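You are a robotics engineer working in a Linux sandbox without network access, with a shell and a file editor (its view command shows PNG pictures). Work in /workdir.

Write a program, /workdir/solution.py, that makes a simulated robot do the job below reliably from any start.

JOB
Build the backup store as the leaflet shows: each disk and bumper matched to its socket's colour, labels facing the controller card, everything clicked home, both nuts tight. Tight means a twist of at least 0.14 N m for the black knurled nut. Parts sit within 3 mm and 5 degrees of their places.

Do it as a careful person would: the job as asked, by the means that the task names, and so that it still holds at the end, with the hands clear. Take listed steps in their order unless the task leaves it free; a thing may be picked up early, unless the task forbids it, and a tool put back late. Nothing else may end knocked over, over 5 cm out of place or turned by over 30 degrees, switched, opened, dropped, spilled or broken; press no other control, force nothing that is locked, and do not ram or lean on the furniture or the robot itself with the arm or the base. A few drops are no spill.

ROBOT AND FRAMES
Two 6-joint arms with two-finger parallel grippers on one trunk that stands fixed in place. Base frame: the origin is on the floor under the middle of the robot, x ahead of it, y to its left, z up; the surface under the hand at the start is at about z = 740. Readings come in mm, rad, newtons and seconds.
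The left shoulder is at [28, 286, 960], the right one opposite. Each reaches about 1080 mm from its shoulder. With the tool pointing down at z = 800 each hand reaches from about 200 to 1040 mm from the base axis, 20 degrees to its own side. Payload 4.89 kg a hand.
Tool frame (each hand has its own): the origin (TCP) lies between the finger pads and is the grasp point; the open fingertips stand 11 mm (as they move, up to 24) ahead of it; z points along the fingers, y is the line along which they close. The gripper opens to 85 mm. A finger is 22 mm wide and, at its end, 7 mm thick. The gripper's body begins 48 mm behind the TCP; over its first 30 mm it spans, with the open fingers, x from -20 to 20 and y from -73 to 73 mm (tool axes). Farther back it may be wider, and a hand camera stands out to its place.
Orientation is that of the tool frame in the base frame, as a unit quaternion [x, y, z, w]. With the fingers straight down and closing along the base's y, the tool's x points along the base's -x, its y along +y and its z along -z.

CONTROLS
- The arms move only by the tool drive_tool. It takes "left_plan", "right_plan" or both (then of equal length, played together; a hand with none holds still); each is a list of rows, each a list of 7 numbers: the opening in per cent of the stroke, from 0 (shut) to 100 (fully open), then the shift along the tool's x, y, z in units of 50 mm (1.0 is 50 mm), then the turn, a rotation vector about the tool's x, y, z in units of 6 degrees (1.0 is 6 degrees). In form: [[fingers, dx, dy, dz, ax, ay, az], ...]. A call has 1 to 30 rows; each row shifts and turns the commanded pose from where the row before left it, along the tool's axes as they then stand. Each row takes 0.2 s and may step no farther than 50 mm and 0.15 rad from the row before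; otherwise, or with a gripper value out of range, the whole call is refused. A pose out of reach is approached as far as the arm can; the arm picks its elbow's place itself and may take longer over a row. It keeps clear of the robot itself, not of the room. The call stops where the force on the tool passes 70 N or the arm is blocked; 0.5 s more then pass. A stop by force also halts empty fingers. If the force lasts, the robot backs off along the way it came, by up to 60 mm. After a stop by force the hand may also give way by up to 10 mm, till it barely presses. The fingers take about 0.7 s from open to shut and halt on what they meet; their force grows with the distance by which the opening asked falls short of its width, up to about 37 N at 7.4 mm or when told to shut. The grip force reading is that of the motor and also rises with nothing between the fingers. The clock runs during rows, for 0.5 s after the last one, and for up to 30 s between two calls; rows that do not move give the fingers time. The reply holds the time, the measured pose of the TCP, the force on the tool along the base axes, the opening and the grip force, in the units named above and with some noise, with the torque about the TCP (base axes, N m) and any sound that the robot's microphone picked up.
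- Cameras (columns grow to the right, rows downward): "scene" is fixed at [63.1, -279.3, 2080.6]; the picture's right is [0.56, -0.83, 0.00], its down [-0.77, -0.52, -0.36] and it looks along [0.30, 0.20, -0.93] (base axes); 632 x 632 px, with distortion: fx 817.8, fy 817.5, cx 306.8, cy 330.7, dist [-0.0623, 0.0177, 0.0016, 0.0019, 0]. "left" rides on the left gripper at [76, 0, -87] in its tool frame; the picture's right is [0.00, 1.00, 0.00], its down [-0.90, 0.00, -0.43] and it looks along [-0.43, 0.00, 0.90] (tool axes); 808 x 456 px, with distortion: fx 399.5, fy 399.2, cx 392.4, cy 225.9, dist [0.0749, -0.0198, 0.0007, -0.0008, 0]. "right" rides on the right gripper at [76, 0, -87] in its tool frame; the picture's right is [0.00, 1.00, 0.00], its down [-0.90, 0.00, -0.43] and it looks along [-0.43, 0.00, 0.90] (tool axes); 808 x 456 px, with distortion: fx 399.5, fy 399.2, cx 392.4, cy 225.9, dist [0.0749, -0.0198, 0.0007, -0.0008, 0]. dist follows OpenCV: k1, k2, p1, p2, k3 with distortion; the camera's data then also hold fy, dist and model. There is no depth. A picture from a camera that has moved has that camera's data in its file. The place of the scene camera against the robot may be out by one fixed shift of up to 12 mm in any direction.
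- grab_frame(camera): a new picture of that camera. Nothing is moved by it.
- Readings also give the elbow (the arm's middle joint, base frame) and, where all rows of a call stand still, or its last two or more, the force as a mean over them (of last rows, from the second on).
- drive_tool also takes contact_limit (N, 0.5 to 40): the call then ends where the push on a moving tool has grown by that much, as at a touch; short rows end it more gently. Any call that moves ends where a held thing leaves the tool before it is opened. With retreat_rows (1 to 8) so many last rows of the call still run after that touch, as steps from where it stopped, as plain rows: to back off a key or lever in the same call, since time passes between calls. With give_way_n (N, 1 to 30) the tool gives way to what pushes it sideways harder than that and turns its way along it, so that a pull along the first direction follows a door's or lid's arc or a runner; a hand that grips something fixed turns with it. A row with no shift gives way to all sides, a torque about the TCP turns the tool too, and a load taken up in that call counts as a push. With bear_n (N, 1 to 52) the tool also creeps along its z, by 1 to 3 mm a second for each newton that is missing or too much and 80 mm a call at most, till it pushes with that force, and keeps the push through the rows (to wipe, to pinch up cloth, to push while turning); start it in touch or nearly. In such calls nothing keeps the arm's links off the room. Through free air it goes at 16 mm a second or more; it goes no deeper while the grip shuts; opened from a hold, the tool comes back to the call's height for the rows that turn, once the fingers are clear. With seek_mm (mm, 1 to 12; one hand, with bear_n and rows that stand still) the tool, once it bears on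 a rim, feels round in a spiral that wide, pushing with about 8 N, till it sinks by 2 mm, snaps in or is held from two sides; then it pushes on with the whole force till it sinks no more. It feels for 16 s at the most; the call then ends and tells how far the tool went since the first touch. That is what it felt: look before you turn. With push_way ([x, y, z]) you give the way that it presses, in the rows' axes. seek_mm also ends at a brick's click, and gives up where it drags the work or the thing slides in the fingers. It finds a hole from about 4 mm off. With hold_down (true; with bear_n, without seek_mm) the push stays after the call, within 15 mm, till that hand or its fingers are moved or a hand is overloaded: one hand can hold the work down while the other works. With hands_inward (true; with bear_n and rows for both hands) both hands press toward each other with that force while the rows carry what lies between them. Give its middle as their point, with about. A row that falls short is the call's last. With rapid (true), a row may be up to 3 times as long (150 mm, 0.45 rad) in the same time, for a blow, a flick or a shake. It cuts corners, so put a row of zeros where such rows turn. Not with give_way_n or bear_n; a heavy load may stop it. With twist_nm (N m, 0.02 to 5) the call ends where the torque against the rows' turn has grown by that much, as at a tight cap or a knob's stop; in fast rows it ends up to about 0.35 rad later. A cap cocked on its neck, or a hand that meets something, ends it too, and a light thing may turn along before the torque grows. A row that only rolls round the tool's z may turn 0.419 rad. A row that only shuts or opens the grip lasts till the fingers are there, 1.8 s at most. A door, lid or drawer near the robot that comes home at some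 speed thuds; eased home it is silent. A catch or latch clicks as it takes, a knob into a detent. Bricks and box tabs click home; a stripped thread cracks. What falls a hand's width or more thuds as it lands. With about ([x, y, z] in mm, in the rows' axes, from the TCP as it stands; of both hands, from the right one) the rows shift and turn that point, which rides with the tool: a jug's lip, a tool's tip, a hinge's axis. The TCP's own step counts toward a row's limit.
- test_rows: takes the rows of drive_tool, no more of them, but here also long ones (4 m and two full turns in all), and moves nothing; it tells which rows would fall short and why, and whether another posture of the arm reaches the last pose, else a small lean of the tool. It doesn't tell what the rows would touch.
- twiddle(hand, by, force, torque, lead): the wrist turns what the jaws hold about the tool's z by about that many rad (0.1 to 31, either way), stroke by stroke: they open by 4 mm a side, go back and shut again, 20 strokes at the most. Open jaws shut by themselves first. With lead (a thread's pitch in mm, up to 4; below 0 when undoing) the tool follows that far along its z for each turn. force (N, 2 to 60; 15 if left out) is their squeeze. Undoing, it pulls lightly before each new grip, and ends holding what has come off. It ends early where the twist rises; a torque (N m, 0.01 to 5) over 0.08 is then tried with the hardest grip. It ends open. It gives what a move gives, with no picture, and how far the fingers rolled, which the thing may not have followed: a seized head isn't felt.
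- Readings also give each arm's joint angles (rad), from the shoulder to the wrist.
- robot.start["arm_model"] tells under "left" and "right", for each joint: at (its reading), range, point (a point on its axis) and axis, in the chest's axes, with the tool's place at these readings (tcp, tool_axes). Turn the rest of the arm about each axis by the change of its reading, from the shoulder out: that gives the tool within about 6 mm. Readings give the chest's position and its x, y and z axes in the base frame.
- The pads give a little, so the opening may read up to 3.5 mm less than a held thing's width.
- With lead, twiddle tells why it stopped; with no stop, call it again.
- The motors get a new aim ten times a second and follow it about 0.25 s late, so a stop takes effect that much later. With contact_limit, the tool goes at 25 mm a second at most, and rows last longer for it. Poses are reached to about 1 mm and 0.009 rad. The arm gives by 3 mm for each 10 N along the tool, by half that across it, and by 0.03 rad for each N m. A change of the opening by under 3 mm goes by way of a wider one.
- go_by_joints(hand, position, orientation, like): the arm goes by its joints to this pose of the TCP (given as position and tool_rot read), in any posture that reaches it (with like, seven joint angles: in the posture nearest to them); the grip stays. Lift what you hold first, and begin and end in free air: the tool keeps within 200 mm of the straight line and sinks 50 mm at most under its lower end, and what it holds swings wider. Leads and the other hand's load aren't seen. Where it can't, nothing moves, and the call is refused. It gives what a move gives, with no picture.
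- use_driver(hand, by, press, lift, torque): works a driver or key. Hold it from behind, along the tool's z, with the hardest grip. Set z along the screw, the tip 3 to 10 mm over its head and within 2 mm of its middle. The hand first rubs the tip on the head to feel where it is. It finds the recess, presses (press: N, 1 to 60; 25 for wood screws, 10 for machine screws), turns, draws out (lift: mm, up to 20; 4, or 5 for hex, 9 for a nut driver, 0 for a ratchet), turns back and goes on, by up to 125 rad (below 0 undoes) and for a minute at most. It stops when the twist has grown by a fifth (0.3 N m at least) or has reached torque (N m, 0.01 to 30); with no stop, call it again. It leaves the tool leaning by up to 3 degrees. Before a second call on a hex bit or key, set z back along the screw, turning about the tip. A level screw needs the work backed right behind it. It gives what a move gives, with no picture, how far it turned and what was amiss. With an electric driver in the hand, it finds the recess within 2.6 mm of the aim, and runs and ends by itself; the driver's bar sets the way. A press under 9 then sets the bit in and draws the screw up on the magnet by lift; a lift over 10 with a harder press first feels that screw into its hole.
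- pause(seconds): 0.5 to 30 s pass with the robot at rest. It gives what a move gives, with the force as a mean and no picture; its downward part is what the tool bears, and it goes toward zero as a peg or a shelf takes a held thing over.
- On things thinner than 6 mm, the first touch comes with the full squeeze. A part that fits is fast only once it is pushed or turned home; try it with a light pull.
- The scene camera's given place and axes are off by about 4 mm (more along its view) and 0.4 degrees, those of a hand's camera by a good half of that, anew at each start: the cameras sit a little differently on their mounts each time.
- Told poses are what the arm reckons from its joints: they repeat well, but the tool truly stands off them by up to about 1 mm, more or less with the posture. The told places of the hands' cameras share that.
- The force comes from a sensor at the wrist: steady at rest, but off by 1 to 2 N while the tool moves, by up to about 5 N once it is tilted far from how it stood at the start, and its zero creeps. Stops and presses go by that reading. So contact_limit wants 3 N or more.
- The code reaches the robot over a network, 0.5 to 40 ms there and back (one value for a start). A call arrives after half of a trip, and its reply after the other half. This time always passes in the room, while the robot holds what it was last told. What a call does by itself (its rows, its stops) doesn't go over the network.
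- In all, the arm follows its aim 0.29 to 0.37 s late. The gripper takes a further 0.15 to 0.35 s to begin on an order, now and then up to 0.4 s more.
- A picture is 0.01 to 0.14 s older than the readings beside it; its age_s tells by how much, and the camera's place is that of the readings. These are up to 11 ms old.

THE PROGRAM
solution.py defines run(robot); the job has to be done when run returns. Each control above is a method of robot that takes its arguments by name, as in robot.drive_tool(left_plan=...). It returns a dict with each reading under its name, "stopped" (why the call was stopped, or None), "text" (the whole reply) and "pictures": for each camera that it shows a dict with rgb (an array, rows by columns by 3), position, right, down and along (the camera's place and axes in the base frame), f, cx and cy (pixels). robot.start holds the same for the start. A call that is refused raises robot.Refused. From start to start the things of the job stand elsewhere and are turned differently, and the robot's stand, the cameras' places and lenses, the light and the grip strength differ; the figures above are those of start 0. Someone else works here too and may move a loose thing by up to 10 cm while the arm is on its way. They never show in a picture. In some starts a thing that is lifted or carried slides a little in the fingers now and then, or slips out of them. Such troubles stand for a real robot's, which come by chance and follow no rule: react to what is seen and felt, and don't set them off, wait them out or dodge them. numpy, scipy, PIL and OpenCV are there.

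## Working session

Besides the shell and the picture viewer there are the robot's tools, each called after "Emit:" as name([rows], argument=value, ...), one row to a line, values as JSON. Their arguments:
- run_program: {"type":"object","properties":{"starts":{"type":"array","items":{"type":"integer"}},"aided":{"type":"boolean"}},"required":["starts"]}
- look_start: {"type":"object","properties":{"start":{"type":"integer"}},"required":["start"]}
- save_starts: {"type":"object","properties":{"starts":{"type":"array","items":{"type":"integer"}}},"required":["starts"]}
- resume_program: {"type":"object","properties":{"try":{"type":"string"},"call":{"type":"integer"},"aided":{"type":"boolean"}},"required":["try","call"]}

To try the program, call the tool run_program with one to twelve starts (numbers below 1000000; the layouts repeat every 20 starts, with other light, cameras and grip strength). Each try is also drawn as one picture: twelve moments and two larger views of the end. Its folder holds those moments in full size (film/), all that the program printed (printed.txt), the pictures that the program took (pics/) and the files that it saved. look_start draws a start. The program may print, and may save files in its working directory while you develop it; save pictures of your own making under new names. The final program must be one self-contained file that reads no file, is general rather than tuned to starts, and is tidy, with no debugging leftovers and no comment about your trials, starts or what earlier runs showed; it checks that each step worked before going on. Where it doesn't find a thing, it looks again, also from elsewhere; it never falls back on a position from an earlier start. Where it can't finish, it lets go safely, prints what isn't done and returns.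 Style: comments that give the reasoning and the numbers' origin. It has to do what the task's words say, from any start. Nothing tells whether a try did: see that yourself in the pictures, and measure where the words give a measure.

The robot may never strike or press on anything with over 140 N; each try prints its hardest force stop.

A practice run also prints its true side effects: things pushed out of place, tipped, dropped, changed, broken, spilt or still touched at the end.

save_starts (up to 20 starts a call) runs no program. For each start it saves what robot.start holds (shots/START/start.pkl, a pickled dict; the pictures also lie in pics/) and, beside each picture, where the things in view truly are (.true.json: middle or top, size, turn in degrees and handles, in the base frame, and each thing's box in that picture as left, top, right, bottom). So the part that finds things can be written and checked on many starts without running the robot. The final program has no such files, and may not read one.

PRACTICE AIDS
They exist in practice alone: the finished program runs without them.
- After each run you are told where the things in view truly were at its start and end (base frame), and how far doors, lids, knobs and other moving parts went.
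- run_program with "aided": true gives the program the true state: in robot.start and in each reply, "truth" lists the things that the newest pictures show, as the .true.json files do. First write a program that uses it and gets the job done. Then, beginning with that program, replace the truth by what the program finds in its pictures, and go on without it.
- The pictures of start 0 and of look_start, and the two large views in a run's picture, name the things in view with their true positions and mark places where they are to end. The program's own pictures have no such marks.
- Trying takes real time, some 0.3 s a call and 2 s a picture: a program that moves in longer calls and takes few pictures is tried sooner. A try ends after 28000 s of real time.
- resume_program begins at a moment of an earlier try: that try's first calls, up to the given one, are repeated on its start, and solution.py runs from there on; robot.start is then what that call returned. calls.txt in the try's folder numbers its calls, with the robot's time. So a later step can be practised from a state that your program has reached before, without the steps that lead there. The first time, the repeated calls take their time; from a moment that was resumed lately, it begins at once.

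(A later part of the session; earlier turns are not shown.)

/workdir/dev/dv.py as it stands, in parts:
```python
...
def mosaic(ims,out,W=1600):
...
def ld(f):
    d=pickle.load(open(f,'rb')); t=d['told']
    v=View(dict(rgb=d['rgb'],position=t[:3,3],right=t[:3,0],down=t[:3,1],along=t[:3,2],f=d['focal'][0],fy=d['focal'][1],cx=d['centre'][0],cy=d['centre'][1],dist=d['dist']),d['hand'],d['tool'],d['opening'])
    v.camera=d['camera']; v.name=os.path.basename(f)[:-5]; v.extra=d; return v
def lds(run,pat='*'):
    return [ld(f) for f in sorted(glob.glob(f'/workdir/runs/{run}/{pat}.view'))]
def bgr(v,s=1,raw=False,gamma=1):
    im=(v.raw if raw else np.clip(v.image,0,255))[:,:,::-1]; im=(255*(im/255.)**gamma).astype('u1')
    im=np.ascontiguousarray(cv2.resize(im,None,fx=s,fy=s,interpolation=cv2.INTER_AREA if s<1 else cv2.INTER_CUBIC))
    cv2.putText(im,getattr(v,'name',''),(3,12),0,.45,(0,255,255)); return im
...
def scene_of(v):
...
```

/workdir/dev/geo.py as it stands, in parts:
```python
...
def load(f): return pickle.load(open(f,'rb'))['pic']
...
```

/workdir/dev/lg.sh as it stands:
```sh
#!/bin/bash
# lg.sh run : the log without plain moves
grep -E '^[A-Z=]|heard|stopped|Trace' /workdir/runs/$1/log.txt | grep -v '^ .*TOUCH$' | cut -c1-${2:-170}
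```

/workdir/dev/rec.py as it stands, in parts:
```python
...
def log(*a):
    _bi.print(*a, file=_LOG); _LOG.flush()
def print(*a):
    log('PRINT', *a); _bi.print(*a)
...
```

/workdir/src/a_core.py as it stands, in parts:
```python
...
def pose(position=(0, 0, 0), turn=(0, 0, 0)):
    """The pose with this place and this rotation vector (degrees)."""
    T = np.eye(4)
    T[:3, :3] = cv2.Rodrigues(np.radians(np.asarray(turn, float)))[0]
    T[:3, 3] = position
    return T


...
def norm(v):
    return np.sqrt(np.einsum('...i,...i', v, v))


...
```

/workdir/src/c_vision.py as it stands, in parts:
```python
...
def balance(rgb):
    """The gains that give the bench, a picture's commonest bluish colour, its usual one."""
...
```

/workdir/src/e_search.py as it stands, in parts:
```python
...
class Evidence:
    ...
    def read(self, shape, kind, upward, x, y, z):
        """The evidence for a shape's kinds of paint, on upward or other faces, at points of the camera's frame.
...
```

```bash
cd /workdir; cat src/j_job.py
```

```text
# ------------------------------------------------------------------ the job

TIGHT = .2                  # N m: the 0.14 that is asked for, and room for the wrist sensor's error
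PITCH = .8                  # mm a turn: the posts' thread is M5
TOUCH = 5.                  # N: clear of the force reading's error of 1 to 2 N, and too little to shift the base
PULL = 12.                  # N: a snapped part comes out at about 8; what holds harder is stuck
ATTEMPTS = 12               # for each part; setting a fallen one upright takes up to four
FAULTS = Trouble, ValueError, cv2.error         # the last two: pictures that leave a search or a fit without data


class Job:
    def __init__(self, robot):
        self.scene = Scene()
        self.arms = Arms(robot, self.scene)
        self.base_astray = False

    # ---- finding things

    def find_base(self):
        """Look down on the bench from more and more places till the base shows."""
        views = []
        for hand, sights in zip(self.arms.hands * 2, (((540, 110), (620, -60)), ((480, -150), (700, -100)),
                                                      ((400, 0), (760, 200)), ((420, -300), (800, 0)))):
            views += [self.arms.look_at(hand, (x, y, BENCH_Z), 540, 0, 14) for x, y in sights]
            if self.scene.find_base(views):
                return
        raise Trouble('the base is not to be seen')

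    def find_base_again(self):
        """The base has been shifted; it will not have been turned end for end."""
        scene, before = self.scene, self.scene.base
        self.find_base()
        if abs(wrap(yaw_of(scene.base) - yaw_of(before))) > 90:
            scene.base = scene.base @ spin(180)
        views = self.circle(scene.base[:3, 3] + (0, 0, 40), 330, (-70, 0, 70))
        if not (scene.follow_base(views, loose=4) and scene.follow_base(views)):
            scene.base = before
            raise Trouble('the base does not show clearly')
        self.base_astray = False

    def circle(self, place, distance, yaws, lean=25.5):
        """Views of a place from several sides, in the order that turns the nearer hand's wrist least."""
        hand = self.arms.nearest(place)
        yaws = sorted(yaws, key=lambda yaw: hand.wrist(hand.viewpoint(place, distance, yaw, lean)))
        return [self.arms.look_at(hand, place, distance, yaw, lean) for yaw in yaws]

    def sweep(self, hand, turn=0):
        """Views of the base from three sides, then of the hand's own half of the bench."""
        side, middle = hand.side, self.scene.base[:3, 3]
        sights = (((0, 0), 300, -70, 25), ((0, -60), 300, 0, 15), ((0, 0), 300, 70, 25), ((0, 170), 380, 0, 20),
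                  ((20, 330), 460, 0, 15), ((-20, 220), 430, -90, 30))
        return [self.arms.look_at(hand, middle + (x, side * y, 5), distance, side * (yaw + turn), lean)
                for (x, y), distance, yaw, lean in sights]

    def survey(self):
        """Find the base, learn from it how each camera really sits on its hand, and find the parts."""
        self.find_base()
        views = []
        for hand in self.arms.hands:
            some = self.sweep(hand)
            # From afar the base looks the same end for end; its guides tell which way round it lies.
            fits = [calibrate(some[:4], self.scene.base @ spin(turn), MOUNT) for turn in (0, 180)]
            self.scene.base, hand.mount, share = max(fits, key=lambda fit: fit[2])
            if share < .6:
                raise Trouble('the base does not show clearly to the %s camera' % hand.name)
            for view in some:
                view.camera = view.tool @ hand.mount
            views += some
        self.scene.map_bench(views)
        self.scene.find_all(views)
        self.scene.map_ground()

    def examine(self, part, T):
        """Look closely from all four sides at what may be a part. Returns how well it shows and its pose."""
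        shape, part.pose = part.shape, T                # meanwhile the hand keeps clear of it
        x, y, _ = T[:3, np.ptp(shape.bounds, axis=0).argmax()]
        try:
            views = self.circle(part.middle, 170 + shape.length / 2, np.degrees(np.arctan2(y, x)) + (0, 90, 180, 270), 38)
        finally:
            part.pose = None
        # From afar a small part's turn is hardly more than a guess, so the search is made again.
        T = next(iter(self.scene.sightings(part, views, apply(T, shape.middle), 30, [T])), T)
        T = self.scene.either_way(views, part, self.scene.right_way(views, part, T), .15)
        shows, T = judged(views, shape, T, (1, 1, 1, 1, 1, 1), self.scene.bodies(part))
        return shows, settled(shape, T)

    def search_for(self, part, turn):
        """Look for a part around where it last was, then all over the bench; turn varies the viewpoints."""
        scene, seen = self.scene, []
        centre = np.r_[(scene.base if part.last is None else part.last)[:2, 3], BENCH_Z]
        for radius in (620,) if part.last is None else (250, 620 if part.thread else 450):      # only a nut rolls far
            near = radius < 300
            views = (self.circle(centre, 400, turn + np.array([-135, -45, 45, 135]), 30) if near
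                     else [view for hand in self.arms.hands for view in self.sweep(hand, turn)])
            # A part that slips over its slot or its seat mostly drops into it.
            guesses = [T for T in (part.slot, scene.base @ part.seat) if T is not None]
            for T in scene.sightings(part, views, centre, radius, guesses)[:3]:
                seen.append(self.examine(part, T))
                if seen[-1][0] > SHOWS:
                    part.pose = seen[-1][1]
                    return
        if best(seen)[0] < (DOUBTFUL + SHOWS) / 2:
            raise Trouble('it is not to be seen')
        part.pose = best(seen)[1]

    def inspect(self, plan):
        """Measure a part from close by: across the way that it will be held, then along it."""
        part, hand = plan.part, plan.hand
        top = np.r_[part.middle[:2], apply(part.pose, part.shape.corners)[:, 2].max() - 10]
        along = heading(plan.pick @ plan.hold.tool)
        across = min((along - 90, along + 90), key=lambda yaw: abs(hand.wrist(hand.viewpoint(top, 200, yaw))))
        views = [self.arms.look_at(hand, top, distance, yaw) for distance, yaw in ((215, across), (190, along))]
        # What stands in a rack may lean a little.
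        level = np.abs(part.pose[2, :3]).max() > .9999 and not (part.stand == RACK_FLOOR and tilt_of(part.pose) < 10)
        self.scene.explain(views, part)
        sigma = (2, 2, .3, .3, .3, 2) if level else (2, 2, .5, 1, 1, 2)
        shows, T = best([self.scene.measure(views, part, part.pose, sigma),
                         judged(views, part.shape, part.pose, sigma, self.scene.bodies(part))])
        if part.last is not None:               # put down or fallen, it may lie on something
            shows, T = best([(shows, T), self.scene.measure(views, part, T, (2,) * 6)])
        if shows < DOUBTFUL:
            part.lose()
            raise Trouble('it is no longer where it was')
        part.pose = self.scene.either_way(views, part, settled(part.shape, T) if level else T, .15)

    # ---- handling

    def take(self, plan):
        """Close the fingers on the part."""
        part, hand, tool = plan.part, plan.hand, plan.pick @ plan.hold.tool
        self.arms.use(hand)
        hand.aim = plan.hold.opening(plan.margin)
        part.blocked += plan.hold,                      # till it proves otherwise
        self.arms.travel(hand, tool @ shift(z=-APPROACH))
        part.lose()
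        if not (hand.move(tool, contact_limit=TOUCH) and hand.settle(tool, contact_limit=TOUCH)):
            raise Trouble('the fingers met something on their way to it')
        # It may have been moved since the last look, and closing on a corner would knock it over.
        views = self.scene.explain([hand.look()], part, shadowed=True)
        if judged(views, part.shape, plan.pick, (.7, .7, .5, .3, .3, .5), self.scene.bodies(part))[0] < ABSENT:
            part.blocked = ()
            raise Trouble('it is not between the fingers')
        hand.grip(plan.hold.width - 12)                 # the squeeze is full from 7.4 mm short of the width
        if not plan.holding:
            raise Trouble('the fingers did not close on it')
        part.blocked = ()
        if part.slot is None and part.stand == RACK_FLOOR and abs(plan.pick[2, 3] - BENCH_Z - RACK_FLOOR) < 3:
            part.slot = plan.pick

    def lift(self, plan, height):
        """Draw the held part straight up."""
        free = plan.hand.move(shift(z=height) @ plan.hand.goal, contact_limit=PULL)
        plan.check()
        if not free:
            raise Trouble('it is stuck')

    def let_go(self, plan):
        hand = plan.hand
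        hand.grip(max(plan.hold.opening(3.5), hand.opening))
        hand.move(hand.goal @ shift(z=-APPROACH), contact_limit=PULL)

    def watch_hold(self, plan, view):
        """Correct where the part is taken to lie in the fingers.

        One picture cannot tell a shift along the line of sight, so only what can really happen is tried: it stays
        put, slides down, or swings about the pinch. More tries always match a little better, so they need a lead."""
        shape, others = plan.part.shape, self.scene.bodies(plan.part)
        down = unit(-view.tool[2, :3] * (1, 0, 1))

        def moved(slide, swing):
            return view.tool @ nudged(plan.gripped, np.r_[slide * down, 0, swing, 0], plan.hold.pinch)

        def tried(guess, lead, give=.5):
            shows, T = judged([view], shape, guess, (.6, .3, .6, .3, give, .3), others, view.tool)
            return shows - lead, inv(view.tool) @ T, lead

        tries = [tried(moved(slide, 0), .1 * (slide > 0)) for slide in np.arange(0, 28, 2.5)]
        if plan.may_swing:
            poses = np.array([moved(slide, swing) for slide in range(-10, 21, 2) for swing in range(-60, 61, 3)])
            tries += [tried(T, .15, 1.5) for T in poses[np.argsort(-agreement([view], shape, poses, 500))[:10]]]
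        _, plan.held, lead = best(tries)
        plan.may_swing = False
        if lead:
            plan.gripped = plan.held

    def over(self, plan, height):
        """The tool's pose that has the part this high over where it is to go."""
        return shift(z=height) @ self.scene.base @ plan.put @ inv(plan.held)

    def gap(self, plan):
        return plan.hand.tool[2, 3] - self.over(plan, 0)[2, 3]

    def line_up(self, plan):
        """Bring the part just over its guides, with it and the base measured in the same pictures."""
        part, hand = plan.part, plan.hand
        self.arms.travel(hand, self.over(plan, plan.rim + 30), plan)
        for height in (plan.rim + 30, plan.rim + 4):
            target = self.over(plan, height)
            plan.may_swing |= not (hand.move(target, contact_limit=TOUCH) and hand.settle(target, contact_limit=TOUCH))
            plan.check()
            views = self.scene.explain([hand.look()], part, shadowed=True)
            self.watch_hold(plan, views[0])
            if plan.seats and norm(turn_of(plan.held @ plan.hold.tool)) > (4 if part.thread else 15):
                raise Trouble('it has swung in the fingers')
            if plan.seats and not self.scene.follow_base(views, [(part.shape, hand.tool @ plan.held)]):
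                self.base_astray = True
                raise Trouble('the base is no longer where it was')
            if plan.seats and part.clicks and self.scene.wrong_end(views, part, hand.tool @ plan.held, .2):
                plan.turn_round()
                raise Trouble('it is held the wrong way round')
        hand.settle(self.over(plan, plan.rim + 3), contact_limit=TOUCH)

    def lower(self, plan, rest, seek):
        """Lower the part till it bears, which should be at the height rest; if higher, feel round for its guides.

        True if it bears at about that height."""
        hand = plan.hand
        if hand.move(shift(z=rest - 6 - self.gap(plan)) @ hand.goal, contact_limit=TOUCH) and not hand.clicked:
            return False
        if plan.holding and not hand.clicked and self.gap(plan) > rest + 2.2:
            hand.drive([hand.goal] * 3, bear_n=12, seek_mm=seek, push_way=(-hand.goal[2, :3]).tolist())
            hand.goal = hand.tool.copy()
        return abs(self.gap(plan) - rest) < (3.5 if plan.part.clicks else 2.4)

    def push(self, plan, seek, lodged):
        """Set the part in its seat and press it home. True when it is; one that fell in may have clicked then."""
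        part, hand = plan.part, plan.hand
        idle, hand.clicked = hand.force[2], False
        if not self.lower(plan, part.thread, seek):
            return False
        # The arm gives 3 mm for each 10 N; from 29 N on the part would slide in the fingers.
        for _ in range(5):
            if hand.clicked or part.thread or not plan.holding or hand.force[2] - idle > (18 if part.clicks else 12):
                break
            hand.drive([shift(z=-2) @ hand.goal] * 2)
        hand.drive([raised(hand.goal, hand.position[2] - 1)] * 2)
        return hand.clicked or plan.holding and (not part.clicks or lodged and self.gap(plan) < 1.2)

    def tighten(self, plan):
        """Run a nut down its thread. True if the twist rises after most of that way: a cocked nut jams at once.

        Else it is screwed off again and held for a new start. The hand's height tells less than its turns do,
        as the fingers take a new grip at each stroke."""
        hand = plan.hand
        run_down = hand.twiddle(PITCH, torque=TIGHT) * PITCH > .7 * plan.part.thread
        if 'rose to the torque' in hand.stopped and (run_down or abs(self.gap(plan)) < 2):
            return True
        hand.twiddle(-PITCH)
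        hand.grip(plan.hold.width - 12)
        return False

    def confirm(self, plan):
        """Look at a part that has been let go in its seat, and at the base, which may have crept under the push."""
        part, hand, scene = plan.part, plan.hand, self.scene
        part.pose = scene.base @ plan.put
        views = [self.arms.look_at(hand, part.middle, 200 + part.shape.middle[2], heading(hand.goal))]
        scene.follow_base(views)
        scene.explain(views, part)
        if judged(views, part.shape, scene.base @ plan.put, (.5,) * 6, scene.bodies(part))[0] < ABSENT:
            part.lose()
            raise Trouble('it does not show in its seat')
        if part.shape is FAN:                   # it fits any way round, so its sticker is read
            views = [self.arms.look_at(hand, part.middle, 200, yaw_of(scene.base) + 180, 40)]
            part.pose = scene.either_way(views, part, part.pose, .15)
            if not scene.in_seat(part, part.pose):
                raise Trouble('it stands the wrong way in its seat')

    def seat(self, plan):
        """Take the held part to its seat and make it fast. One that has fallen into it is only pushed."""
        part = plan.part
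        lodged = self.scene.in_seat(part, plan.pick)
        if lodged:
            plan.put = part.seat @ spin(yaw_of(inv(self.scene.base) @ plan.pick))
        else:
            self.lift(plan, 25)
        for seek in (2, 3, 4):
            if not lodged:
                self.line_up(plan)
            if (lodged and part.thread or self.push(plan, seek, lodged)) and (not part.thread or self.tighten(plan)):
                return
            plan.check()
            lodged, plan.may_swing = False, True
            self.lift(plan, max(plan.rim + 15 - self.gap(plan), 15))
        raise Trouble('it does not go home')

    def set_down(self, plan):
        """Put the held part down where its plan says."""
        self.lift(plan, 25)
        self.line_up(plan)
        self.lower(plan, 0, 3)
        plan.check()
        plan.part.pose = self.scene.base @ plan.put

    def drag(self, part):
        """Press the shut fingertips on a part that gives no hold, and draw it into the open: they grip better than the bench."""
        try:
            hand, tool, way = self.arms.way_out(part)
        finally:
            part.lose()
        self.arms.use(hand)
        hand.aim = 0.
        self.arms.travel(hand, shift(z=35) @ tool)
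        if not hand.move(shift(z=-8) @ tool, contact_limit=TOUCH):
            hand.move(shift(*way) @ hand.goal, speed=8., bear_n=8, push_way=(-hand.goal[2, :3]).tolist())
            hand.goal, part.last, part.blocked = hand.tool.copy(), shift(*way) @ part.last, ()
        hand.move(shift(z=40) @ hand.goal)

    def abandon(self, plan):
        """After a failure: put the part aside if it is still held, else note where it was lost."""
        hand = plan.hand
        if plan.holding:
            try:
                self.arms.aside(plan)
                self.set_down(plan)
            except FAULTS:
                if plan.holding:
                    hand.move(raised(hand.goal, BENCH_Z), contact_limit=TOUCH)
        plan.part.last = hand.tool @ plan.held

    def attempt(self, part, number):
        """One try at a part: it is seated, or put down so that the next try can seat it."""
        if self.base_astray:
            self.find_base_again()
        if part.pose is None:
            self.search_for(part, 35 * (number % 3 - 1))
        plan = self.arms.choose(part)
        if plan:
            self.inspect(plan)
            plan = self.arms.choose(part, plan.hand)
        if not plan:
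            self.drag(part)
            return
        try:
            self.take(plan)
            self.seat(plan) if plan.seats else self.set_down(plan)
        except FAULTS:
            part.setbacks += plan.seats and plan.holding
            self.abandon(plan)
            raise
        finally:
            self.let_go(plan)
        if plan.seats and not part.thread:              # a nut's twist has proved more than a look could
            self.confirm(plan)
        part.seated = plan.seats

    def build(self):
        """Seat the parts in order; each rests on those before it, so the first that fails ends the job."""
        self.survey()
        for part in self.scene.parts:
            for number in range(ATTEMPTS):
                try:
                    self.attempt(part, number)
                except FAULTS as trouble:
                    print('%s: %s' % (part.name, trouble))
                if part.seated:
                    break
            else:
                return


def run(robot):
    job = Job(robot)
    for step in (job.build, *[functools.partial(job.arms.park, hand) for hand in job.arms.hands]):
        try:
            step()
        except FAULTS as trouble:
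            print('Stopped: %s' % trouble)
    left = [part.name for part in job.scene.parts if not part.seated]
    print('Not done: ' + ', '.join(left) if left else 'The store is built.')
```

```bash
cd /workdir; ls runs/019_start53 | head -30; dev/lg.sh 019_start53 200 | head -20; cat src/e_search.py
```

```text
001_l_survey.view
002_l_survey.view
003_l_survey.view
004_l_survey.view
005_l_survey.view
006_l_survey.view
007_l_survey.view
008_l_survey.view
009_r_survey.view
010_r_survey.view
011_r_survey.view
012_r_survey.view
013_r_survey.view
014_r_survey.view
015_r_backplane_inspect.view
016_r_backplane_inspect.view
017_r_backplane_take.view
018_r_backplane_lineup.view
019_r_backplane_lineup.view
020_r_backplane_confirm.view
021_l_wall_searchfor.view
022_l_wall_searchfor.view
023_l_wall_searchfor.view
024_l_wall_searchfor.view
025_l_wall_searchfor.view
026_l_wall_searchfor.view
027_r_wall_searchfor.view
028_r_wall_searchfor.view
029_r_wall_searchfor.view
030_r_wall_searchfor.view
SURVEY cpu 45 missing ['wall', 'wall', 'yellow disk', 'blue disk', 'green disk', 'red disk'] base (417.0,-38.2,740.0 / 0.1,-0.1,89.1) ['(0.8,0.2,-3.6 / 0.2,0.1,0.1)', '(2.3,-2.5,6.4 / -0.1,-0.2,-0.4)'
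== backplane call 44 cpu 46
INSPECT backplane ['1.38', '1.38'] moved (0.9,-0.9,1.1 / -0.0,-0.0,-0.2) true -
TAKE backplane right seats w37 cost 0.5 lean 0 m7 ['1.60'] opening 36.7
HOLD backplane MOVED (1.4,1.2,1.0 / 0.3,-0.4,-0.2) 1.08 slid 1.09 swung 0.00 true -
BASE 0.67 (0.2,-1.0,-0.6 / 0.0,0.2,-0.0)
HOLD backplane same (1.5,1.5,1.0 / 0.7,-0.6,-0.1) 1.43 slid 0.62 swung 0.00 true -
BASE 0.50 (0.1,-0.1,0.2 / 0.0,-0.0,0.0)
SEEK at gap 3.5
 161 r 419.2,-39.5,780.5 h-1 e-0.3,-0.8,-3.2/0.2,-0.0,-0.2 F-2,-2,7 M0.02,0.02,0.01 w36.7 q42 the right tool went since the first touch: [-0.4, -0.2, -0.8] | heard: snap | stopped in row 3 (right hand
PUSH backplane True gap 0.3 click
BASE 0.74 (-0.3,0.6,-0.4 / 0.0,-0.0,0.0)
CONFIRM backplane ['1.64 (0.1,0.2,0.8 / -0.4,0.2,0.1)'] true - False
== wall call 81 cpu 52
SIGHT cpu 10 ['-0.10', '1.50', '1.22', '1.14', '1.14', '1.50', '1.14', '0.70', '0.64', '0.71', '0.64', '0.93', '0.63', '0.47', '0.73'] ['true -', 'true -'] None
SIGHT cpu 4 ['1.58', '1.19', '1.40', '1.58', '1.59', '0.88', '0.91'] ['true -', 'true -'] None
EXAMINE 1.59 (309.7,214.9,740.7 / -0.0,-0.0,-101.0) tilt 0 true -
SEARCH cpu 16 wall (309.7,214.9,740.0 / -0.0,-0.0,-101.0) true -
INSPECT wall ['1.49', '1.48'] moved (0.1,0.2,0.0 / -0.0,0.0,-0.0) true -
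TAKE wall left seats w12 cost -0.0 lean 0 m7 ['1.14'] opening 11.6


# ------------------------------------------------------------------ finding shapes by their colours

# How much darker and lighter than its paint a face may show (in logarithms): upright ones, then upward ones.
SHADES = ((-.85, -.05), (-.3, .2))
SHADOWED = ((-1.1, -.05), (-.9, .2))            # the same deep in a rack, or right under the hand


def tones(rgb):
    """Lightness and two tints; shade changes the first and leaves the others (12 is the cameras' black level)."""
    red, green, blue = np.moveaxis(np.log(np.asarray(rgb, np.float32) + 12), -1, 0)
    return (red + green + blue) / 3, red - green, blue - green


def strangeness(seen, paint, darkest, brightest, palest=.55):
    """By how many spreads the tones seen differ from a paint's, which may be shaded, or paled by print and blur."""
    light, red, blue = tones(PAINT_RGB[paint])
    grey = tones(PAINT['white'])
    tint = np.array([red - grey[1], blue - grey[2]])
    red, blue = seen[1] - grey[1], seen[2] - grey[2]
    strength = np.clip((red * tint[0] + blue * tint[1]) / (tint @ tint + 1e-6), palest, 1.1)
    spread = .025 + .07 * norm(tint) + 1.2 * np.exp(-seen[0])           # dark pixels are grainier
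    off = np.maximum(np.maximum(seen[0] - light - brightest - GLOSS[paint], light + darkest - seen[0]), 0) / .08
    return np.sqrt(off ** 2 + ((red - strength * tint[0]) ** 2 + (blue - strength * tint[1]) ** 2) / spread ** 2)


class Evidence:
    """A view without its lens distortion, telling for each pixel and paint: 1 it is that paint, -1 it is not.

    A colour that the bench or one of the known bodies accounts for tells nothing, nor does what those hide."""

    def __init__(self, view, bodies=(), shadowed=False):
        source = lens_map(*[tuple(values.tolist()) for values in (view.focal, view.centre, view.dist, view.size)])
        self.tones = tones(cv2.remap(cv2.blur(view.rgb * view.gain, (3, 3)), source, None, cv2.INTER_LINEAR))
        seen = cv2.inRange(source, (0, 0), tuple((view.size - 1).tolist())) // 255
        for shape, T in gripper_bodies(view):
            for box in shape.blocks:
                corners = apply(inv(view.camera) @ T, list(itertools.product(*box.T)))
                flat = view.centre + view.focal * corners[:, :2] / corners[:, 2:]
                cv2.fillConvexPoly(seen, cv2.convexHull(flat.astype(np.int32)), 0)
        seen[[0, -1]] = seen[:, [0, -1]] = 0
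        self.seen, self.focal, self.centre = seen.astype(np.int8), view.focal.tolist(), (view.centre + .5).tolist()
        self.layers = self.kinds = None
        self.unlike_bench = self.unexplained = strangeness(self.tones, PAINT_INDEX['bench'], -.7, .2, .9)
        self.depth, self.shades = None, (SHADOWED if shadowed else SHADES)
        if bodies:
            self.explain(view, bodies, source[1::3, 1::3])

    def explain(self, view, bodies, pixels):
        """Draw the bodies through a coarse grid of pixels; each counts a step wider, and hides a step less."""
        def spread(values, how):
            coarse = how(values.reshape(pixels.shape[:2]).astype(np.float32), np.ones((3, 3)))
            return cv2.resize(coarse, self.seen.shape[::-1], interpolation=cv2.INTER_NEAREST)

        rays = view.rays(pixels)
        depth, paints, _, body = cast(bodies, view.camera[:3, 3], rays)
        self.depth = spread(np.where(body < 0, 1e4, depth * (rays @ view.camera[:3, 2]) + 4), cv2.dilate)
        for paint in np.unique(paints[body >= 0]):
            strange = strangeness(self.tones, paint, -.85, .2) if paint < UNKNOWN else 1.5
            self.unexplained = np.where(spread(paints == paint, cv2.dilate), np.minimum(self.unexplained, strange),
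                                        self.unexplained)

    def layer(self, paint, shade):
        """The evidence for one paint, in per cent. From 3.2 spreads on a colour is taken to be another."""
        strange = strangeness(self.tones, paint, *shade)
        value = np.minimum(np.minimum(3.2, self.unlike_bench) - strange, np.maximum(self.unexplained - strange, 0))
        return (np.clip(value, -1, 1) * 100).astype(np.int8)

    def locate(self, x, y, z):
        """The number of the pixel that shows each point of the camera's frame, and whether it is in sight."""
        height, width = self.seen.shape
        z = np.maximum(z, 1)
        at = (np.clip(y / z * self.focal[1] + self.centre[1], 0, height - 1).astype(np.int32) * width
              + np.clip(x / z * self.focal[0] + self.centre[0], 0, width - 1).astype(np.int32))
        return at, self.seen.take(at) * (self.depth is None or z < self.depth.take(at))

    def read(self, shape, kind, upward, x, y, z):
        """The evidence for a shape's kinds of paint, on upward or other faces, at points of the camera's frame.

        Also whether each point is in sight."""
        if self.kinds != shape.kinds:
            self.kinds = shape.kinds
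            self.layers = np.array([self.layer(paint, shade) for paint in shape.kinds for shade in self.shades])
        at, seen = self.locate(x, y, z)
        return self.layers.take(at + (2 * kind + upward) * self.seen.size) * seen * np.float32(.01), seen


@functools.cache
def swatch(shape, count):
    """About count points at which to test a shape: on its skin, and in a halo 4 mm outside the edges of its hull.

    Returns the points, two normals for each, their kinds of paint and their groups: one for each kind, and the last
    for the halo. A point of the halo lies outside the outline when its first face is in sight and its second is not."""
    points, normals, paints = shape.skin
    kinds = shape.kinds
    areas = np.bincount(paints, minlength=UNKNOWN)[kinds]
    shares = .6 * count * areas ** .3 / np.sum(areas ** .3)         # small patches tell like shapes apart
    rows = [(*points[k], *normals[k], 0, 0, 0, kind, kind) for kind, paint in enumerate(kinds)
            for k in np.flatnonzero(paints == paint)[:int(shares[kind]) + 1]]
    half = np.ptp(shape.hull, axis=0) / 2 + 4
    faces = np.r_[np.eye(3), -np.eye(3)]
    for first, second in itertools.product(faces, faces):
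        along = np.cross(first, second)
        many = int(.05 * count * abs(along @ half) / half.sum() + .7 * along.any())
        for s in (2 * np.arange(many) + 1) / max(many, 1) - 1:
            point = shape.hull.mean(0) + (first + second + along * s) * half
            nearest = np.argmin(norm(points - point) + 1e3 * (normals @ first < .5))
            if paints[nearest] in kinds:
                rows.append((*point, *first, *second, kinds.index(paints[nearest]), len(kinds)))
    rows = np.array(rows, np.float32)
    groups = np.eye(len(kinds) + 1, dtype=np.float32)[rows[:, 10].astype(int)]
    return rows[:, :3], rows[:, 3:6], rows[:, 6:9], rows[:, 9].astype(np.int32), groups


def agreement(views, shape, poses, count=1000, others=None):
    """For each pose, from 1 to -1, how well the views show the shape's paints on it and other ones around it.

    With others, what those bodies and the shape itself hide at the first pose is left out."""
    points, first, second, kind, groups = swatch(shape, count)
    halo, middles = groups[:, -1] > 0, poses[:, :3] @ np.r_[shape.middle, 1]
    total, mass = np.zeros((2, len(poses), groups.shape[1]))
    for view in views:
        x, y, z = apply(inv(view.camera), middles).T
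        wide, high = view.size / view.focal / 2
        sighted = (np.abs(x) < z * wide + shape.length / 2) & (np.abs(y) < z * high + shape.length / 2)
        bare = True
        if others is not None and sighted.any():
            way = apply(poses[0], points) - view.camera[:3, 3]
            bare = halo | (cast([(shape, poses[0])] + others, view.camera[:3, 3], unit(way))[0] > norm(way) - 2)
        for some in np.array_split(np.flatnonzero(sighted), sighted.sum() * count // 50000 + 1):
            T = (inv(view.camera)[:3] @ poses[some]).astype(np.float32)
            eye = -np.einsum('nij,ni->nj', T[:, :, :3], T[:, :, 3])
            facing, flank = [(eye @ n.T - np.sum(points * n, 1)) / norm(eye)[:, None] for n in (first, second)]
            weight = np.where(halo, (facing > 0) & (flank < 0), np.maximum(facing, 0)) * bare
            x, y, z = (T.reshape(-1, 4) @ np.c_[points, np.ones_like(points[:, 0])].T).reshape(
                -1, 3, len(points)).transpose(1, 0, 2)
            value, seen = view.evidence.read(shape, kind, poses[some, 2, :3] @ first.T > .6, x, y, z)
            total[some] += (weight * value) @ groups
            mass[some] += (weight * seen) @ groups
    total[:, -1] *= -1
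    # The worst group counts most; one that is barely in sight tells nothing either way.
    return -np.log(np.mean(np.exp(-1.5 * total / (mass + .06 * groups.sum(0) + 1e-6)), 1)) / 1.5


@functools.cache
def telltales(shape):
    """The spots of a shape that have another paint when it is turned end for end: points, normals and both paints."""
    points, normals, paints = shape.skin
    marked = np.c_[points, 5 * normals]
    distance, twin = KDTree(marked).query(marked * (-1, -1, 1, -1, -1, 1), 4)
    # Where the four nearest spots agree, it is clear of the paint's border.
    other = np.where(np.ptp(paints[twin], axis=1) == 0, paints[twin[:, 0]], UNKNOWN)
    unlike = norm(PAINT_RGB[paints] - PAINT_RGB[other]) > 30
    telling = np.flatnonzero((distance[:, 0] < 2) & unlike & (np.maximum(paints, other) < UNKNOWN))[:400]
    return points[telling], normals[telling], paints[telling], other[telling]


def right_end(views, shape, T, others):
    """From 1 to -1, how surely the views show the shape at T and not turned end for end; 0 if they cannot tell."""
    points, normals, *paints = telltales(shape)
    points, normals, total, mass = apply(T, points), normals @ T[:3, :3].T, 0., len(points) / 50
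    for view in views:
        way, at = points - view.camera[:3, 3], view.project(points)
        depth = cast([(shape, T)] + others + gripper_bodies(view), view.camera[:3, 3], unit(way))[0]
        weight = np.maximum(-np.sum(unit(way) * normals, 1), 0) * view.inside(at) * (depth > norm(way) - 1)
        seen, shade = tones(view.sample(at)), np.array(SHADOWED)[1 * (normals[:, 2] > .6)].T
        own, other = [np.choose(np.searchsorted(shape.kinds, paint),
                                [strangeness(seen, kind, *shade) for kind in shape.kinds]) for paint in paints]
        total, mass = total + weight @ ((other - own) / (other + own + 1)), mass + weight.sum()
    return total / mass


def fan_upright(views, T):
    """The fan's pose with the right edge on top, if a close view shows its sticker: the frame is alike on all four.

    The sticker is 10 x 19 mm and its "12 V" runs downward: the 2 lies just over its middle, a blank just under it."""
    y, z = np.meshgrid(np.arange(-14, 14.1, .5), np.arange(14, -14.1, -.5))
    hub, sticker = np.stack([0 * y + 7.7, y, z + FAN.middle[2]], -1), np.pad(np.ones((39, 21), np.float32), ((3,), (12,)))
    readings = [(.1, T)]                        # the blank shows some 30 per cent brighter
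    for view, turn in itertools.product(views, range(0, 360, 90)):
        S = T @ nudged(np.eye(4), np.r_[0, 0, 0, turn, 0, 0], FAN.middle)
        patch = view.sample(view.project(apply(S, hub))).mean(-1)
        _, likeness, _, (column, row) = cv2.minMaxLoc(cv2.matchTemplate(patch, sticker, cv2.TM_CCOEFF_NORMED))
        line = patch[row:, column + 17:column + 28].mean(1) + 1
        if likeness > .8 and unit(apply(inv(S), view.camera[:3, 3]) - FAN.middle)[0] > .35:
            readings.append((line[23:28].mean() / line[17:22].mean() - 1, S))
    return max(readings, key=lambda reading: reading[0])[1]


def pocket_depth(views, shape, T):
    """How plainly the views show a bumper's pocket where T has it: a band darker than the rims on both its sides.

    A pocket shows darker by 0.5 or more, a plain face by 0.25 at most; a face out of sight gets a mark between."""
    x, y = np.meshgrid(np.arange(-8.5, 8.6, .5), np.arange(-28, 28.1, 2), indexing='ij')
    depths = []
    for view in views:
        seen = np.median(tones(view.sample(view.project(apply(T, np.stack([x, y, 0 * x], -1))))), -1)
        own = ndimage.minimum_filter(seen[0] * (strangeness(seen, shape.kinds[0], -2, .3, .85) < 2.5), 2)
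        rims = np.minimum(np.maximum.accumulate(own), np.maximum.accumulate(own[::-1])[::-1])
        if rims.any() and unit(apply(inv(T), view.camera[:3, 3]))[2] < -.3:
            depths.append(np.max((rims - ndimage.grey_closing(seen[0], 5))[8:-8]))
    return max(depths, default=.38)


def jostled(shape, T, steps, frame):
    """Many poses: T shifted by steps[:, :3] and turned by steps[:, 3:] about its middle, in the axes of frame."""
    turns = Rotation.from_rotvec(steps[:, 3:] @ frame[:3, :3].T, degrees=True).as_matrix()
    poses = np.tile(T, (len(steps), 1, 1))
    poses[:, :3, :3] = turns @ T[:3, :3]
    poses[:, :3, 3] = apply(T, shape.middle) + steps[:, :3] @ frame[:3, :3].T - poses[:, :3, :3] @ shape.middle
    return poses


def climb(views, shape, T, sigma, frame=np.eye(4), others=None):
    """The best agreement near a pose, and its pose: rounds of random tries, the first as far off as sigma."""
    random = np.random.default_rng(0)
    for scale in np.geomspace(1, .12, 7 if min(sigma) < 1 else 14):
        steps = random.normal(size=(48, 6)) * np.asarray(sigma) * scale
        steps[0] = 0
        poses = jostled(shape, T, steps, frame)
        scores = agreement(views, shape, poses, 300, others)
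        T = poses[scores.argmax()]
    return agreement(views, shape, T[None], 1000, others)[0], T


def votes(views, shape, places):
    """For each place, from 1 to -1, how well the views agree that it has one of the shape's paints."""
    kind, upward = np.divmod(np.arange(2 * len(shape.kinds), dtype=np.int32)[:, None], 2)
    kind = kind * (np.take(shape.kinds, kind) != PAINT_INDEX['tin'])            # any grey would pass for tin
    total, mass = np.zeros(len(places)), np.full(len(places), .5)
    for view in views:
        value, seen = view.evidence.read(shape, kind, upward, *apply(inv(view.camera), places).T.astype(np.float32))
        total, mass = total + value.max(0), mass + seen
    return total / mass


def search(views, shape, tries, sigma, most, others=()):
    """The likeliest poses of a shape that the other bodies leave room for, with their agreement, best first.

    tries lists pairs of rotations and places for the middle of its hull; each is tried with each."""
    def sift(poses, count, kept):
        return poses[np.argsort(-agreement(views, shape, poses, count))[:kept]]

    poses, found = [], []
    for turns, middles in tries:
        some = np.tile(np.eye(4, dtype=np.float32), (len(middles), len(turns), 1, 1))
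        some[..., :3, :3] = turns
        some[..., :3, 3] = middles[:, None] - turns @ shape.hull.mean(0)
        poses.append(sift(some.reshape(-1, 4, 4), 40, 15000))
    poses = sift(np.concatenate(poses), 150, 4000).astype(float)
    while len(poses) and len(found) < most:
        if overlap(shape, poses[0], others) < .15:
            found.append(climb(views, shape, poses[0], sigma))
        # Poses within 18 mm and 30 degrees lead to the same top; so do all at its place if it is round.
        apart = norm(poses[:, :3] @ np.r_[shape.middle, 1] - apply(poses[0], shape.middle))
        alike = np.einsum('nij,ij->n', poses[:, :3, :3], poses[0, :3, :3]) > 2.73
        if not len(shape.boxes):
            alike = np.abs(poses[:, :3, 2] @ poses[0, :3, 2]) > .87
        # One look-alike must not use up all the tries.
        worn = sum(norm(apply(T, shape.middle) - apply(poses[0], shape.middle)) < 30 for _, T in found) > 3
        poses = poses[((apart > 18) | ~alike) & (apart >= 30 * worn)]
    return sorted(found, key=lambda f: -f[0])


def bare_bench(views):
    """The places (x, y), 8 mm apart, that lie in large patches of the bench's colour."""
    grid = np.stack(np.meshgrid(np.arange(0, 1300, 8.), np.arange(-900, 900, 8.), [BENCH_Z]), -1)[:, :, 0]
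    tally = np.zeros(grid.shape[:2])
    for view in views:
        evidence = view.evidence
        at, seen = evidence.locate(*np.moveaxis(apply(inv(view.camera), grid), -1, 0))
        tally += np.where(evidence.unlike_bench.take(at) < 2, 1, -.5) * seen
    patches = cv2.morphologyEx((tally > 0).astype(np.uint8), cv2.MORPH_OPEN, np.ones((3, 3)))
    _, labels, stats, _ = cv2.connectedComponentsWithStats(patches)
    return grid[(stats[:, cv2.CC_STAT_AREA] > 100)[labels] & (patches > 0)][:, :2]


def inside_by(outline, places):
    """How far each place lies inside a convex outline (below 0: outside)."""
    inward = unit(np.roll(outline, -1, 0) - outline)[:, ::-1] * [-1, 1]
    return np.min(places @ inward.T - np.sum(outline * inward, 1), 1)
```

```bash
cd /workdir; cat > /tmp/q.py <<'E'
exec(open('/workdir/dev/dv.py').read())
vs=lds('019_start53','*survey')
w=ld(sorted(glob.glob('runs/019_start53/*_inspect.view'))[0]); sc=scene_of(w)
print(sc.outline.tolist())
for v in vs: print(v.name,v.gain)
for p in sc.parts: print(p.name,None if p.pose is None else p.pose[:3,3])
mosaic([bgr(v,.65,raw=True) for v in vs[2:8]],'v/a.png')
print([ (s.bounds,T[:3,3]) for s,T in sc.leaflet])
E
OMP_NUM_THREADS=1 python /tmp/q.py; grep -E 'PRINT' runs/019_start53/log.txt | uniq -c
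```

```text
[[872.0, -68.0], [736.0, 364.0], [608.0, 748.0], [536.0, 772.0], [520.0, 772.0], [432.0, 748.0], [424.0, 740.0], [264.0, 260.0], [264.0, -508.0], [272.0, -756.0], [296.0, -764.0], [456.0, -804.0], [528.0, -820.0], [568.0, -828.0], [608.0, -828.0], [872.0, -92.0]]
001_l_survey [1.23 1.24 1.23]
002_l_survey [1.23 1.24 1.23]
003_l_survey [1.01 1.02 1.  ]
004_l_survey [1.27 1.26 1.24]
005_l_survey [1.13 1.13 1.12]
006_l_survey [1.14 1.14 1.12]
007_l_survey [0.92 1.09 1.21]
008_l_survey [0.9  1.07 1.2 ]
009_r_survey [1.03 1.06 1.07]
010_r_survey [1.11 1.14 1.15]
011_r_survey [1.09 1.12 1.13]
012_r_survey [1.   1.04 1.05]
013_r_survey [1.05 1.09 1.1 ]
014_r_survey [1.01 1.05 1.06]
backplane [293.98 -18.36 750.  ]
wall None
wall None
fan [ 454.07 -214.36  746.  ]
filter [ 459.89 -268.19  746.  ]
card [ 463.38 -323.45  746.  ]
yellow disk None
blue disk None
green disk None
red disk None
yellow bumper [ 393.03 -445.4   740.  ]
blue bumper [ 339.16 -361.17  740.  ]
green bumper [ 366.29 -273.42  740.  ]
red bumper [ 310.15 -135.89  740.  ]
bar [564.25 -81.33 740.  ]
nut [ 298.77 -290.07  740.  ]
nut [ 582.7  -305.75  740.  ]
[(array([[   0.  ,  -89.88, -100.  ],
       [ 200.  ,  125.96,  320.  ]]), array([632.53, -38.17, 740.  ]))]
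      2 PRINT wall: it is not to be seen
      1 PRINT wall: zero-size array to reduction operation minimum which has no identity
      2 PRINT wall: it is not to be seen
      1 PRINT wall: zero-size array to reduction operation minimum which has no identity
      2 PRINT wall: it is not to be seen
      1 PRINT wall: zero-size array to reduction operation minimum which has no identity
      2 PRINT wall: it is not to be seen
     12 PRINT yellow disk: it is not to be seen
      1 PRINT Not done: yellow disk, blue disk, green disk, red disk, yellow bumper, blue bumper, green bumper, red bumper, bar, nut, nut
```

View /workdir/v/a.png

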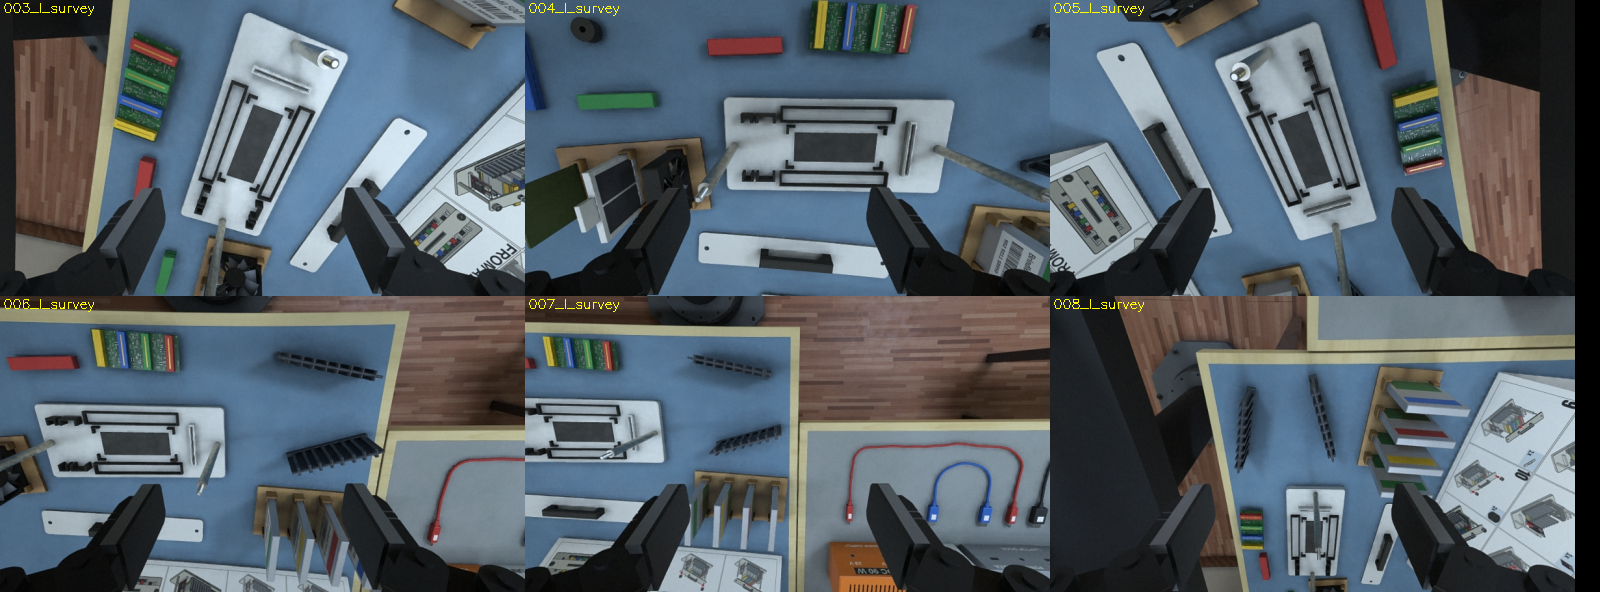

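```bash
cd /workdir; sed -n 1,40p src/b_shapes.py; cat > /tmp/q.py <<'E'
exec(open('/workdir/dev/dv.py').read())
for run in sorted(glob.glob('runs/01[4-9]_*')):
    fs=sorted(glob.glob(run+'/*.view'))
    if not fs: continue
    out=[]
    for h in 'lr':
        g=[];nm=[]
        for f in fs:
            if f.split('/')[-1][4]!=h: continue
            g.append(balance(pickle.load(open(f,'rb'))['rgb'])); nm.append(f.split('/')[-1][:-5])
        if not g: continue
        g=np.log(np.array(g)); t=g[:,[0,2]]-g[:,1:2]; m=np.median(t,0); d=norm(t-m)
        out.append('%s tint %s exp %.2f..%.2f bad %d/%d %s'%(h,m,np.exp(g[:,1].min()),np.exp(g[:,1].max()),(d>.06).sum(),len(d),[n[:3]+':%.2f'%q for n,q in zip(nm,d) if q>.06][:4]))
    print(run[5:],' | '.join(out),flush=True)
E
OMP_NUM_THREADS=1 python /tmp/q.py | cut -c1-230
```

```text
# ------------------------------------------------------------------ shapes

BENCH_Z = 740.

# How the upward faces look once a picture is scaled so that the bench has its colour below.
# The last three are never searched for: one stands for any colour, how dark a hollow looks depends on the light,
# and the card's cut edge is too thin to show its own.
PAINT = dict(bench=(100, 135, 165), white=(185, 203, 211), black=(53, 56, 55), mat=(62, 66, 67), slate=(57, 66, 75),
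             silver=(175, 194, 206), steel=(165, 176, 172), paper=(184, 199, 200), wood=(155, 135, 100),
             board=(52, 92, 62), olive=(84, 108, 68), maroon=(90, 54, 51), red=(165, 70, 66), green=(73, 147, 90),
             blue=(63, 110, 188), yellow=(204, 192, 63), knurl=(66, 69, 67), sticker=(130, 137, 133),
             tin=(120, 128, 126), unknown=(0, 0, 0), hollow=(15, 15, 15), cut=(84, 108, 68))
PAINT_INDEX = {name: k for k, name in enumerate(PAINT)}
PAINT_RGB = np.array(list(PAINT.values()), float)
# What mirrors the room and its lamps may show this much lighter than a matt paint (in logarithms).
GLOSS = np.array([dict(tin=.45, maroon=.3, olive=.15, board=.1).get(name, 0.) for name in PAINT], np.float32)
UNKNOWN = PAINT_INDEX['unknown']


def enter_boxes(boxes, origin, rays):
    """For boxes (each a low and a high corner) x rays: where the ray enters (inf: never); also for each axis alone."""
    steep = np.ascontiguousarray(1 / np.where(np.abs(rays) < 1e-9, 1e-9, rays).T)
    a, b = (boxes[:, 0] - origin)[:, :, None] * steep, (boxes[:, 1] - origin)[:, :, None] * steep
    first, last = np.minimum(a, b), np.maximum(a, b).min(1)
    t = first.max(1)
    return np.where((t <= last) & (last > 0), t, np.inf), first


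class Shape:
    """A thing made of boxes (paint, x0, x1, y0, y1, z0, z1) and upright rods (paint, x, y, radius, z0, z1).

    Boxes under blunt are rounded or bevelled in fact: they hide things, but give no edges to measure.
    hull (length, width, z0, z1) is the box that makes most of its outline, if that is not the first one."""

    def __init__(self, boxes=(), rods=(), blunt=(), spacing=2.5, hull=None):
        every = list(boxes) + list(blunt)
        self.boxes = np.sort(np.array([b[1:] for b in every], float).reshape(-1, 3, 2), 2).transpose(0, 2, 1)
        self.rods = np.array([r[1:] for r in rods], float).reshape(-1, 5)
014_start27 l tint [-0.15  0.2 ] exp 0.84..1.23 bad 0/44 [] | r tint [-0.16  0.19] exp 0.98..1.39 bad 0/70 []
014_start29 l tint [-0.13  0.13] exp 0.99..1.42 bad 0/89 [] | r tint [-0.14  0.15] exp 0.91..1.34 bad 0/59 []
014_start30 l tint [-0.08  0.04] exp 1.05..1.45 bad 0/78 [] | r tint [-0.07  0.06] exp 1.02..1.39 bad 0/47 []
014_start31 l tint [-0.09  0.1 ] exp 0.96..1.36 bad 0/139 [] | r tint [-0.15  0.14] exp 0.97..1.47 bad 0/51 []
014_start32 l tint [-0.15  0.12] exp 0.86..1.27 bad 0/67 [] | r tint [-0.13  0.13] exp 0.97..1.25 bad 0/47 []
014_start33 l tint [-0.14  0.13] exp 1.11..1.55 bad 0/20 [] | r tint [-0.14  0.15] exp 1.14..1.55 bad 0/96 []
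014_start34 l tint [-0.14  0.12] exp 0.89..1.15 bad 0/31 [] | r tint [-0.16  0.14] exp 0.88..1.29 bad 0/83 []
014_start35 l tint [-0.09  0.08] exp 1.01..1.29 bad 0/32 [] | r tint [-0.09  0.06] exp 0.99..1.42 bad 0/104 []
017_start20 l tint [-0.1  0.1] exp 0.84..1.05 bad 0/8 [] | r tint [-0.14  0.13] exp 0.91..1.07 bad 0/9 []
017_start24 l tint [-0.14  0.1 ] exp 0.89..1.07 bad 0/11 [] | r tint [-0.17  0.13] exp 0.85..0.99 bad 0/6 []
017_start31 l tint [-0.09  0.1 ] exp 1.03..1.31 bad 0/11 [] | r tint [-0.15  0.14] exp 1.10..1.23 bad 0/6 []
017_start33 l tint [-0.14  0.14] exp 1.21..1.55 bad 0/8 [] | r tint [-0.14  0.14] exp 1.21..1.44 bad 0/9 []
018_start20 l tint [-0.1  0.1] exp 0.82..1.19 bad 0/122 [] | r tint [-0.15  0.14] exp 0.76..1.67 bad 0/329 []
018_start24 l tint [-0.14  0.1 ] exp 0.84..1.27 bad 0/121 [] | r tint [-0.17  0.13] exp 0.78..1.42 bad 0/168 []
018_start31 l tint [-0.09  0.1 ] exp 0.94..1.45 bad 0/224 [] | r tint [-0.16  0.15] exp 0.91..1.53 bad 0/216 []
018_start33 l tint [-0.14  0.13] exp 1.02..1.63 bad 0/116 [] | r tint [-0.14  0.14] exp 1.05..1.85 bad 0/212 []
019_start36 l tint [-0.12  0.08] exp 0.96..1.42 bad 0/108 [] | r tint [-0.15  0.1 ] exp 1.07..1.80 bad 0/88 []
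019_start37 l tint [-0.18  0.11] exp 0.86..1.27 bad 0/141 [] | r tint [-0.15  0.11] exp 0.87..1.22 bad 0/29 []
019_start38 l tint [-0.11  0.1 ] exp 0.83..1.12 bad 0/63 [] | r tint [-0.1   0.11] exp 0.85..1.26 bad 0/65 []
019_start39 l tint [-0.14  0.08] exp 0.91..1.32 bad 0/88 [] | r tint [-0.11  0.07] exp 1.01..1.78 bad 0/217 []
019_start40 l tint [-0.13  0.12] exp 1.05..1.35 bad 0/50 [] | r tint [-0.13  0.14] exp 1.05..1.44 bad 0/65 []
019_start41 l tint [-0.08  0.08] exp 0.81..1.08 bad 0/38 [] | r tint [-0.1  0.1] exp 0.87..1.41 bad 0/88 []
019_start42 l tint [-0.13  0.08] exp 0.88..1.14 bad 0/44 [] | r tint [-0.19  0.11] exp 0.93..1.48 bad 0/71 []
019_start53 l tint [-0.   -0.02] exp 0.90..1.78 bad 100/234 ['007:0.20', '008:0.21', '025:0.22', '047:0.21'] | r tint [-0.03  0.01] exp 0.92..1.30 bad 0/321 []
```

Emit:
save_starts(starts=[1000,1001,1002,1003,1004,1005,1006,1007,1008,1009,1010,1011,1012,1013,1014,1015,1016,1017,1018,1019])

```text
shots/1000: start.pkl, pics/000_scene.true.json, pics/000_right.true.json, pics/000_left.true.json
shots/1001: start.pkl, pics/000_scene.true.json, pics/000_right.true.json, pics/000_left.true.json
shots/1002: start.pkl, pics/000_scene.true.json, pics/000_right.true.json, pics/000_left.true.json
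shots/1003: start.pkl, pics/000_scene.true.json, pics/000_right.true.json, pics/000_left.true.json
shots/1004: start.pkl, pics/000_scene.true.json, pics/000_right.true.json, pics/000_left.true.json
shots/1005: start.pkl, pics/000_scene.true.json, pics/000_right.true.json, pics/000_left.true.json
shots/1006: start.pkl, pics/000_scene.true.json, pics/000_right.true.json, pics/000_left.true.json
shots/1007: start.pkl, pics/000_scene.true.json, pics/000_right.true.json, pics/000_left.true.json
shots/1008: start.pkl, pics/000_scene.true.json, pics/000_right.true.json, pics/000_left.true.json
shots/1009: start.pkl, pics/000_scene.true.json, pics/000_right.true.json, pics/000_left.true.json
shots/1010: start.pkl, pics/000_scene.true.json, pics/000_right.true.json, pics/000_left.true.json
shots/1011: start.pkl, pics/000_scene.true.json, pics/000_right.true.json, pics/000_left.true.json
shots/1012: start.pkl, pics/000_scene.true.json, pics/000_right.true.json, pics/000_left.true.json
shots/1013: start.pkl, pics/000_scene.true.json, pics/000_right.true.json, pics/000_left.true.json
shots/1014: start.pkl, pics/000_scene.true.json, pics/000_right.true.json, pics/000_left.true.json
shots/1015: start.pkl, pics/000_scene.true.json, pics/000_right.true.json, pics/000_left.true.json
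shots/1016: start.pkl, pics/000_scene.true.json, pics/000_right.true.json, pics/000_left.true.json
shots/1017: start.pkl, pics/000_scene.true.json, pics/000_right.true.json, pics/000_left.true.json
shots/1018: start.pkl, pics/000_scene.true.json, pics/000_right.true.json, pics/000_left.true.json
shots/1019: start.pkl, pics/000_scene.true.json, pics/000_right.true.json, pics/000_left.true.json
```

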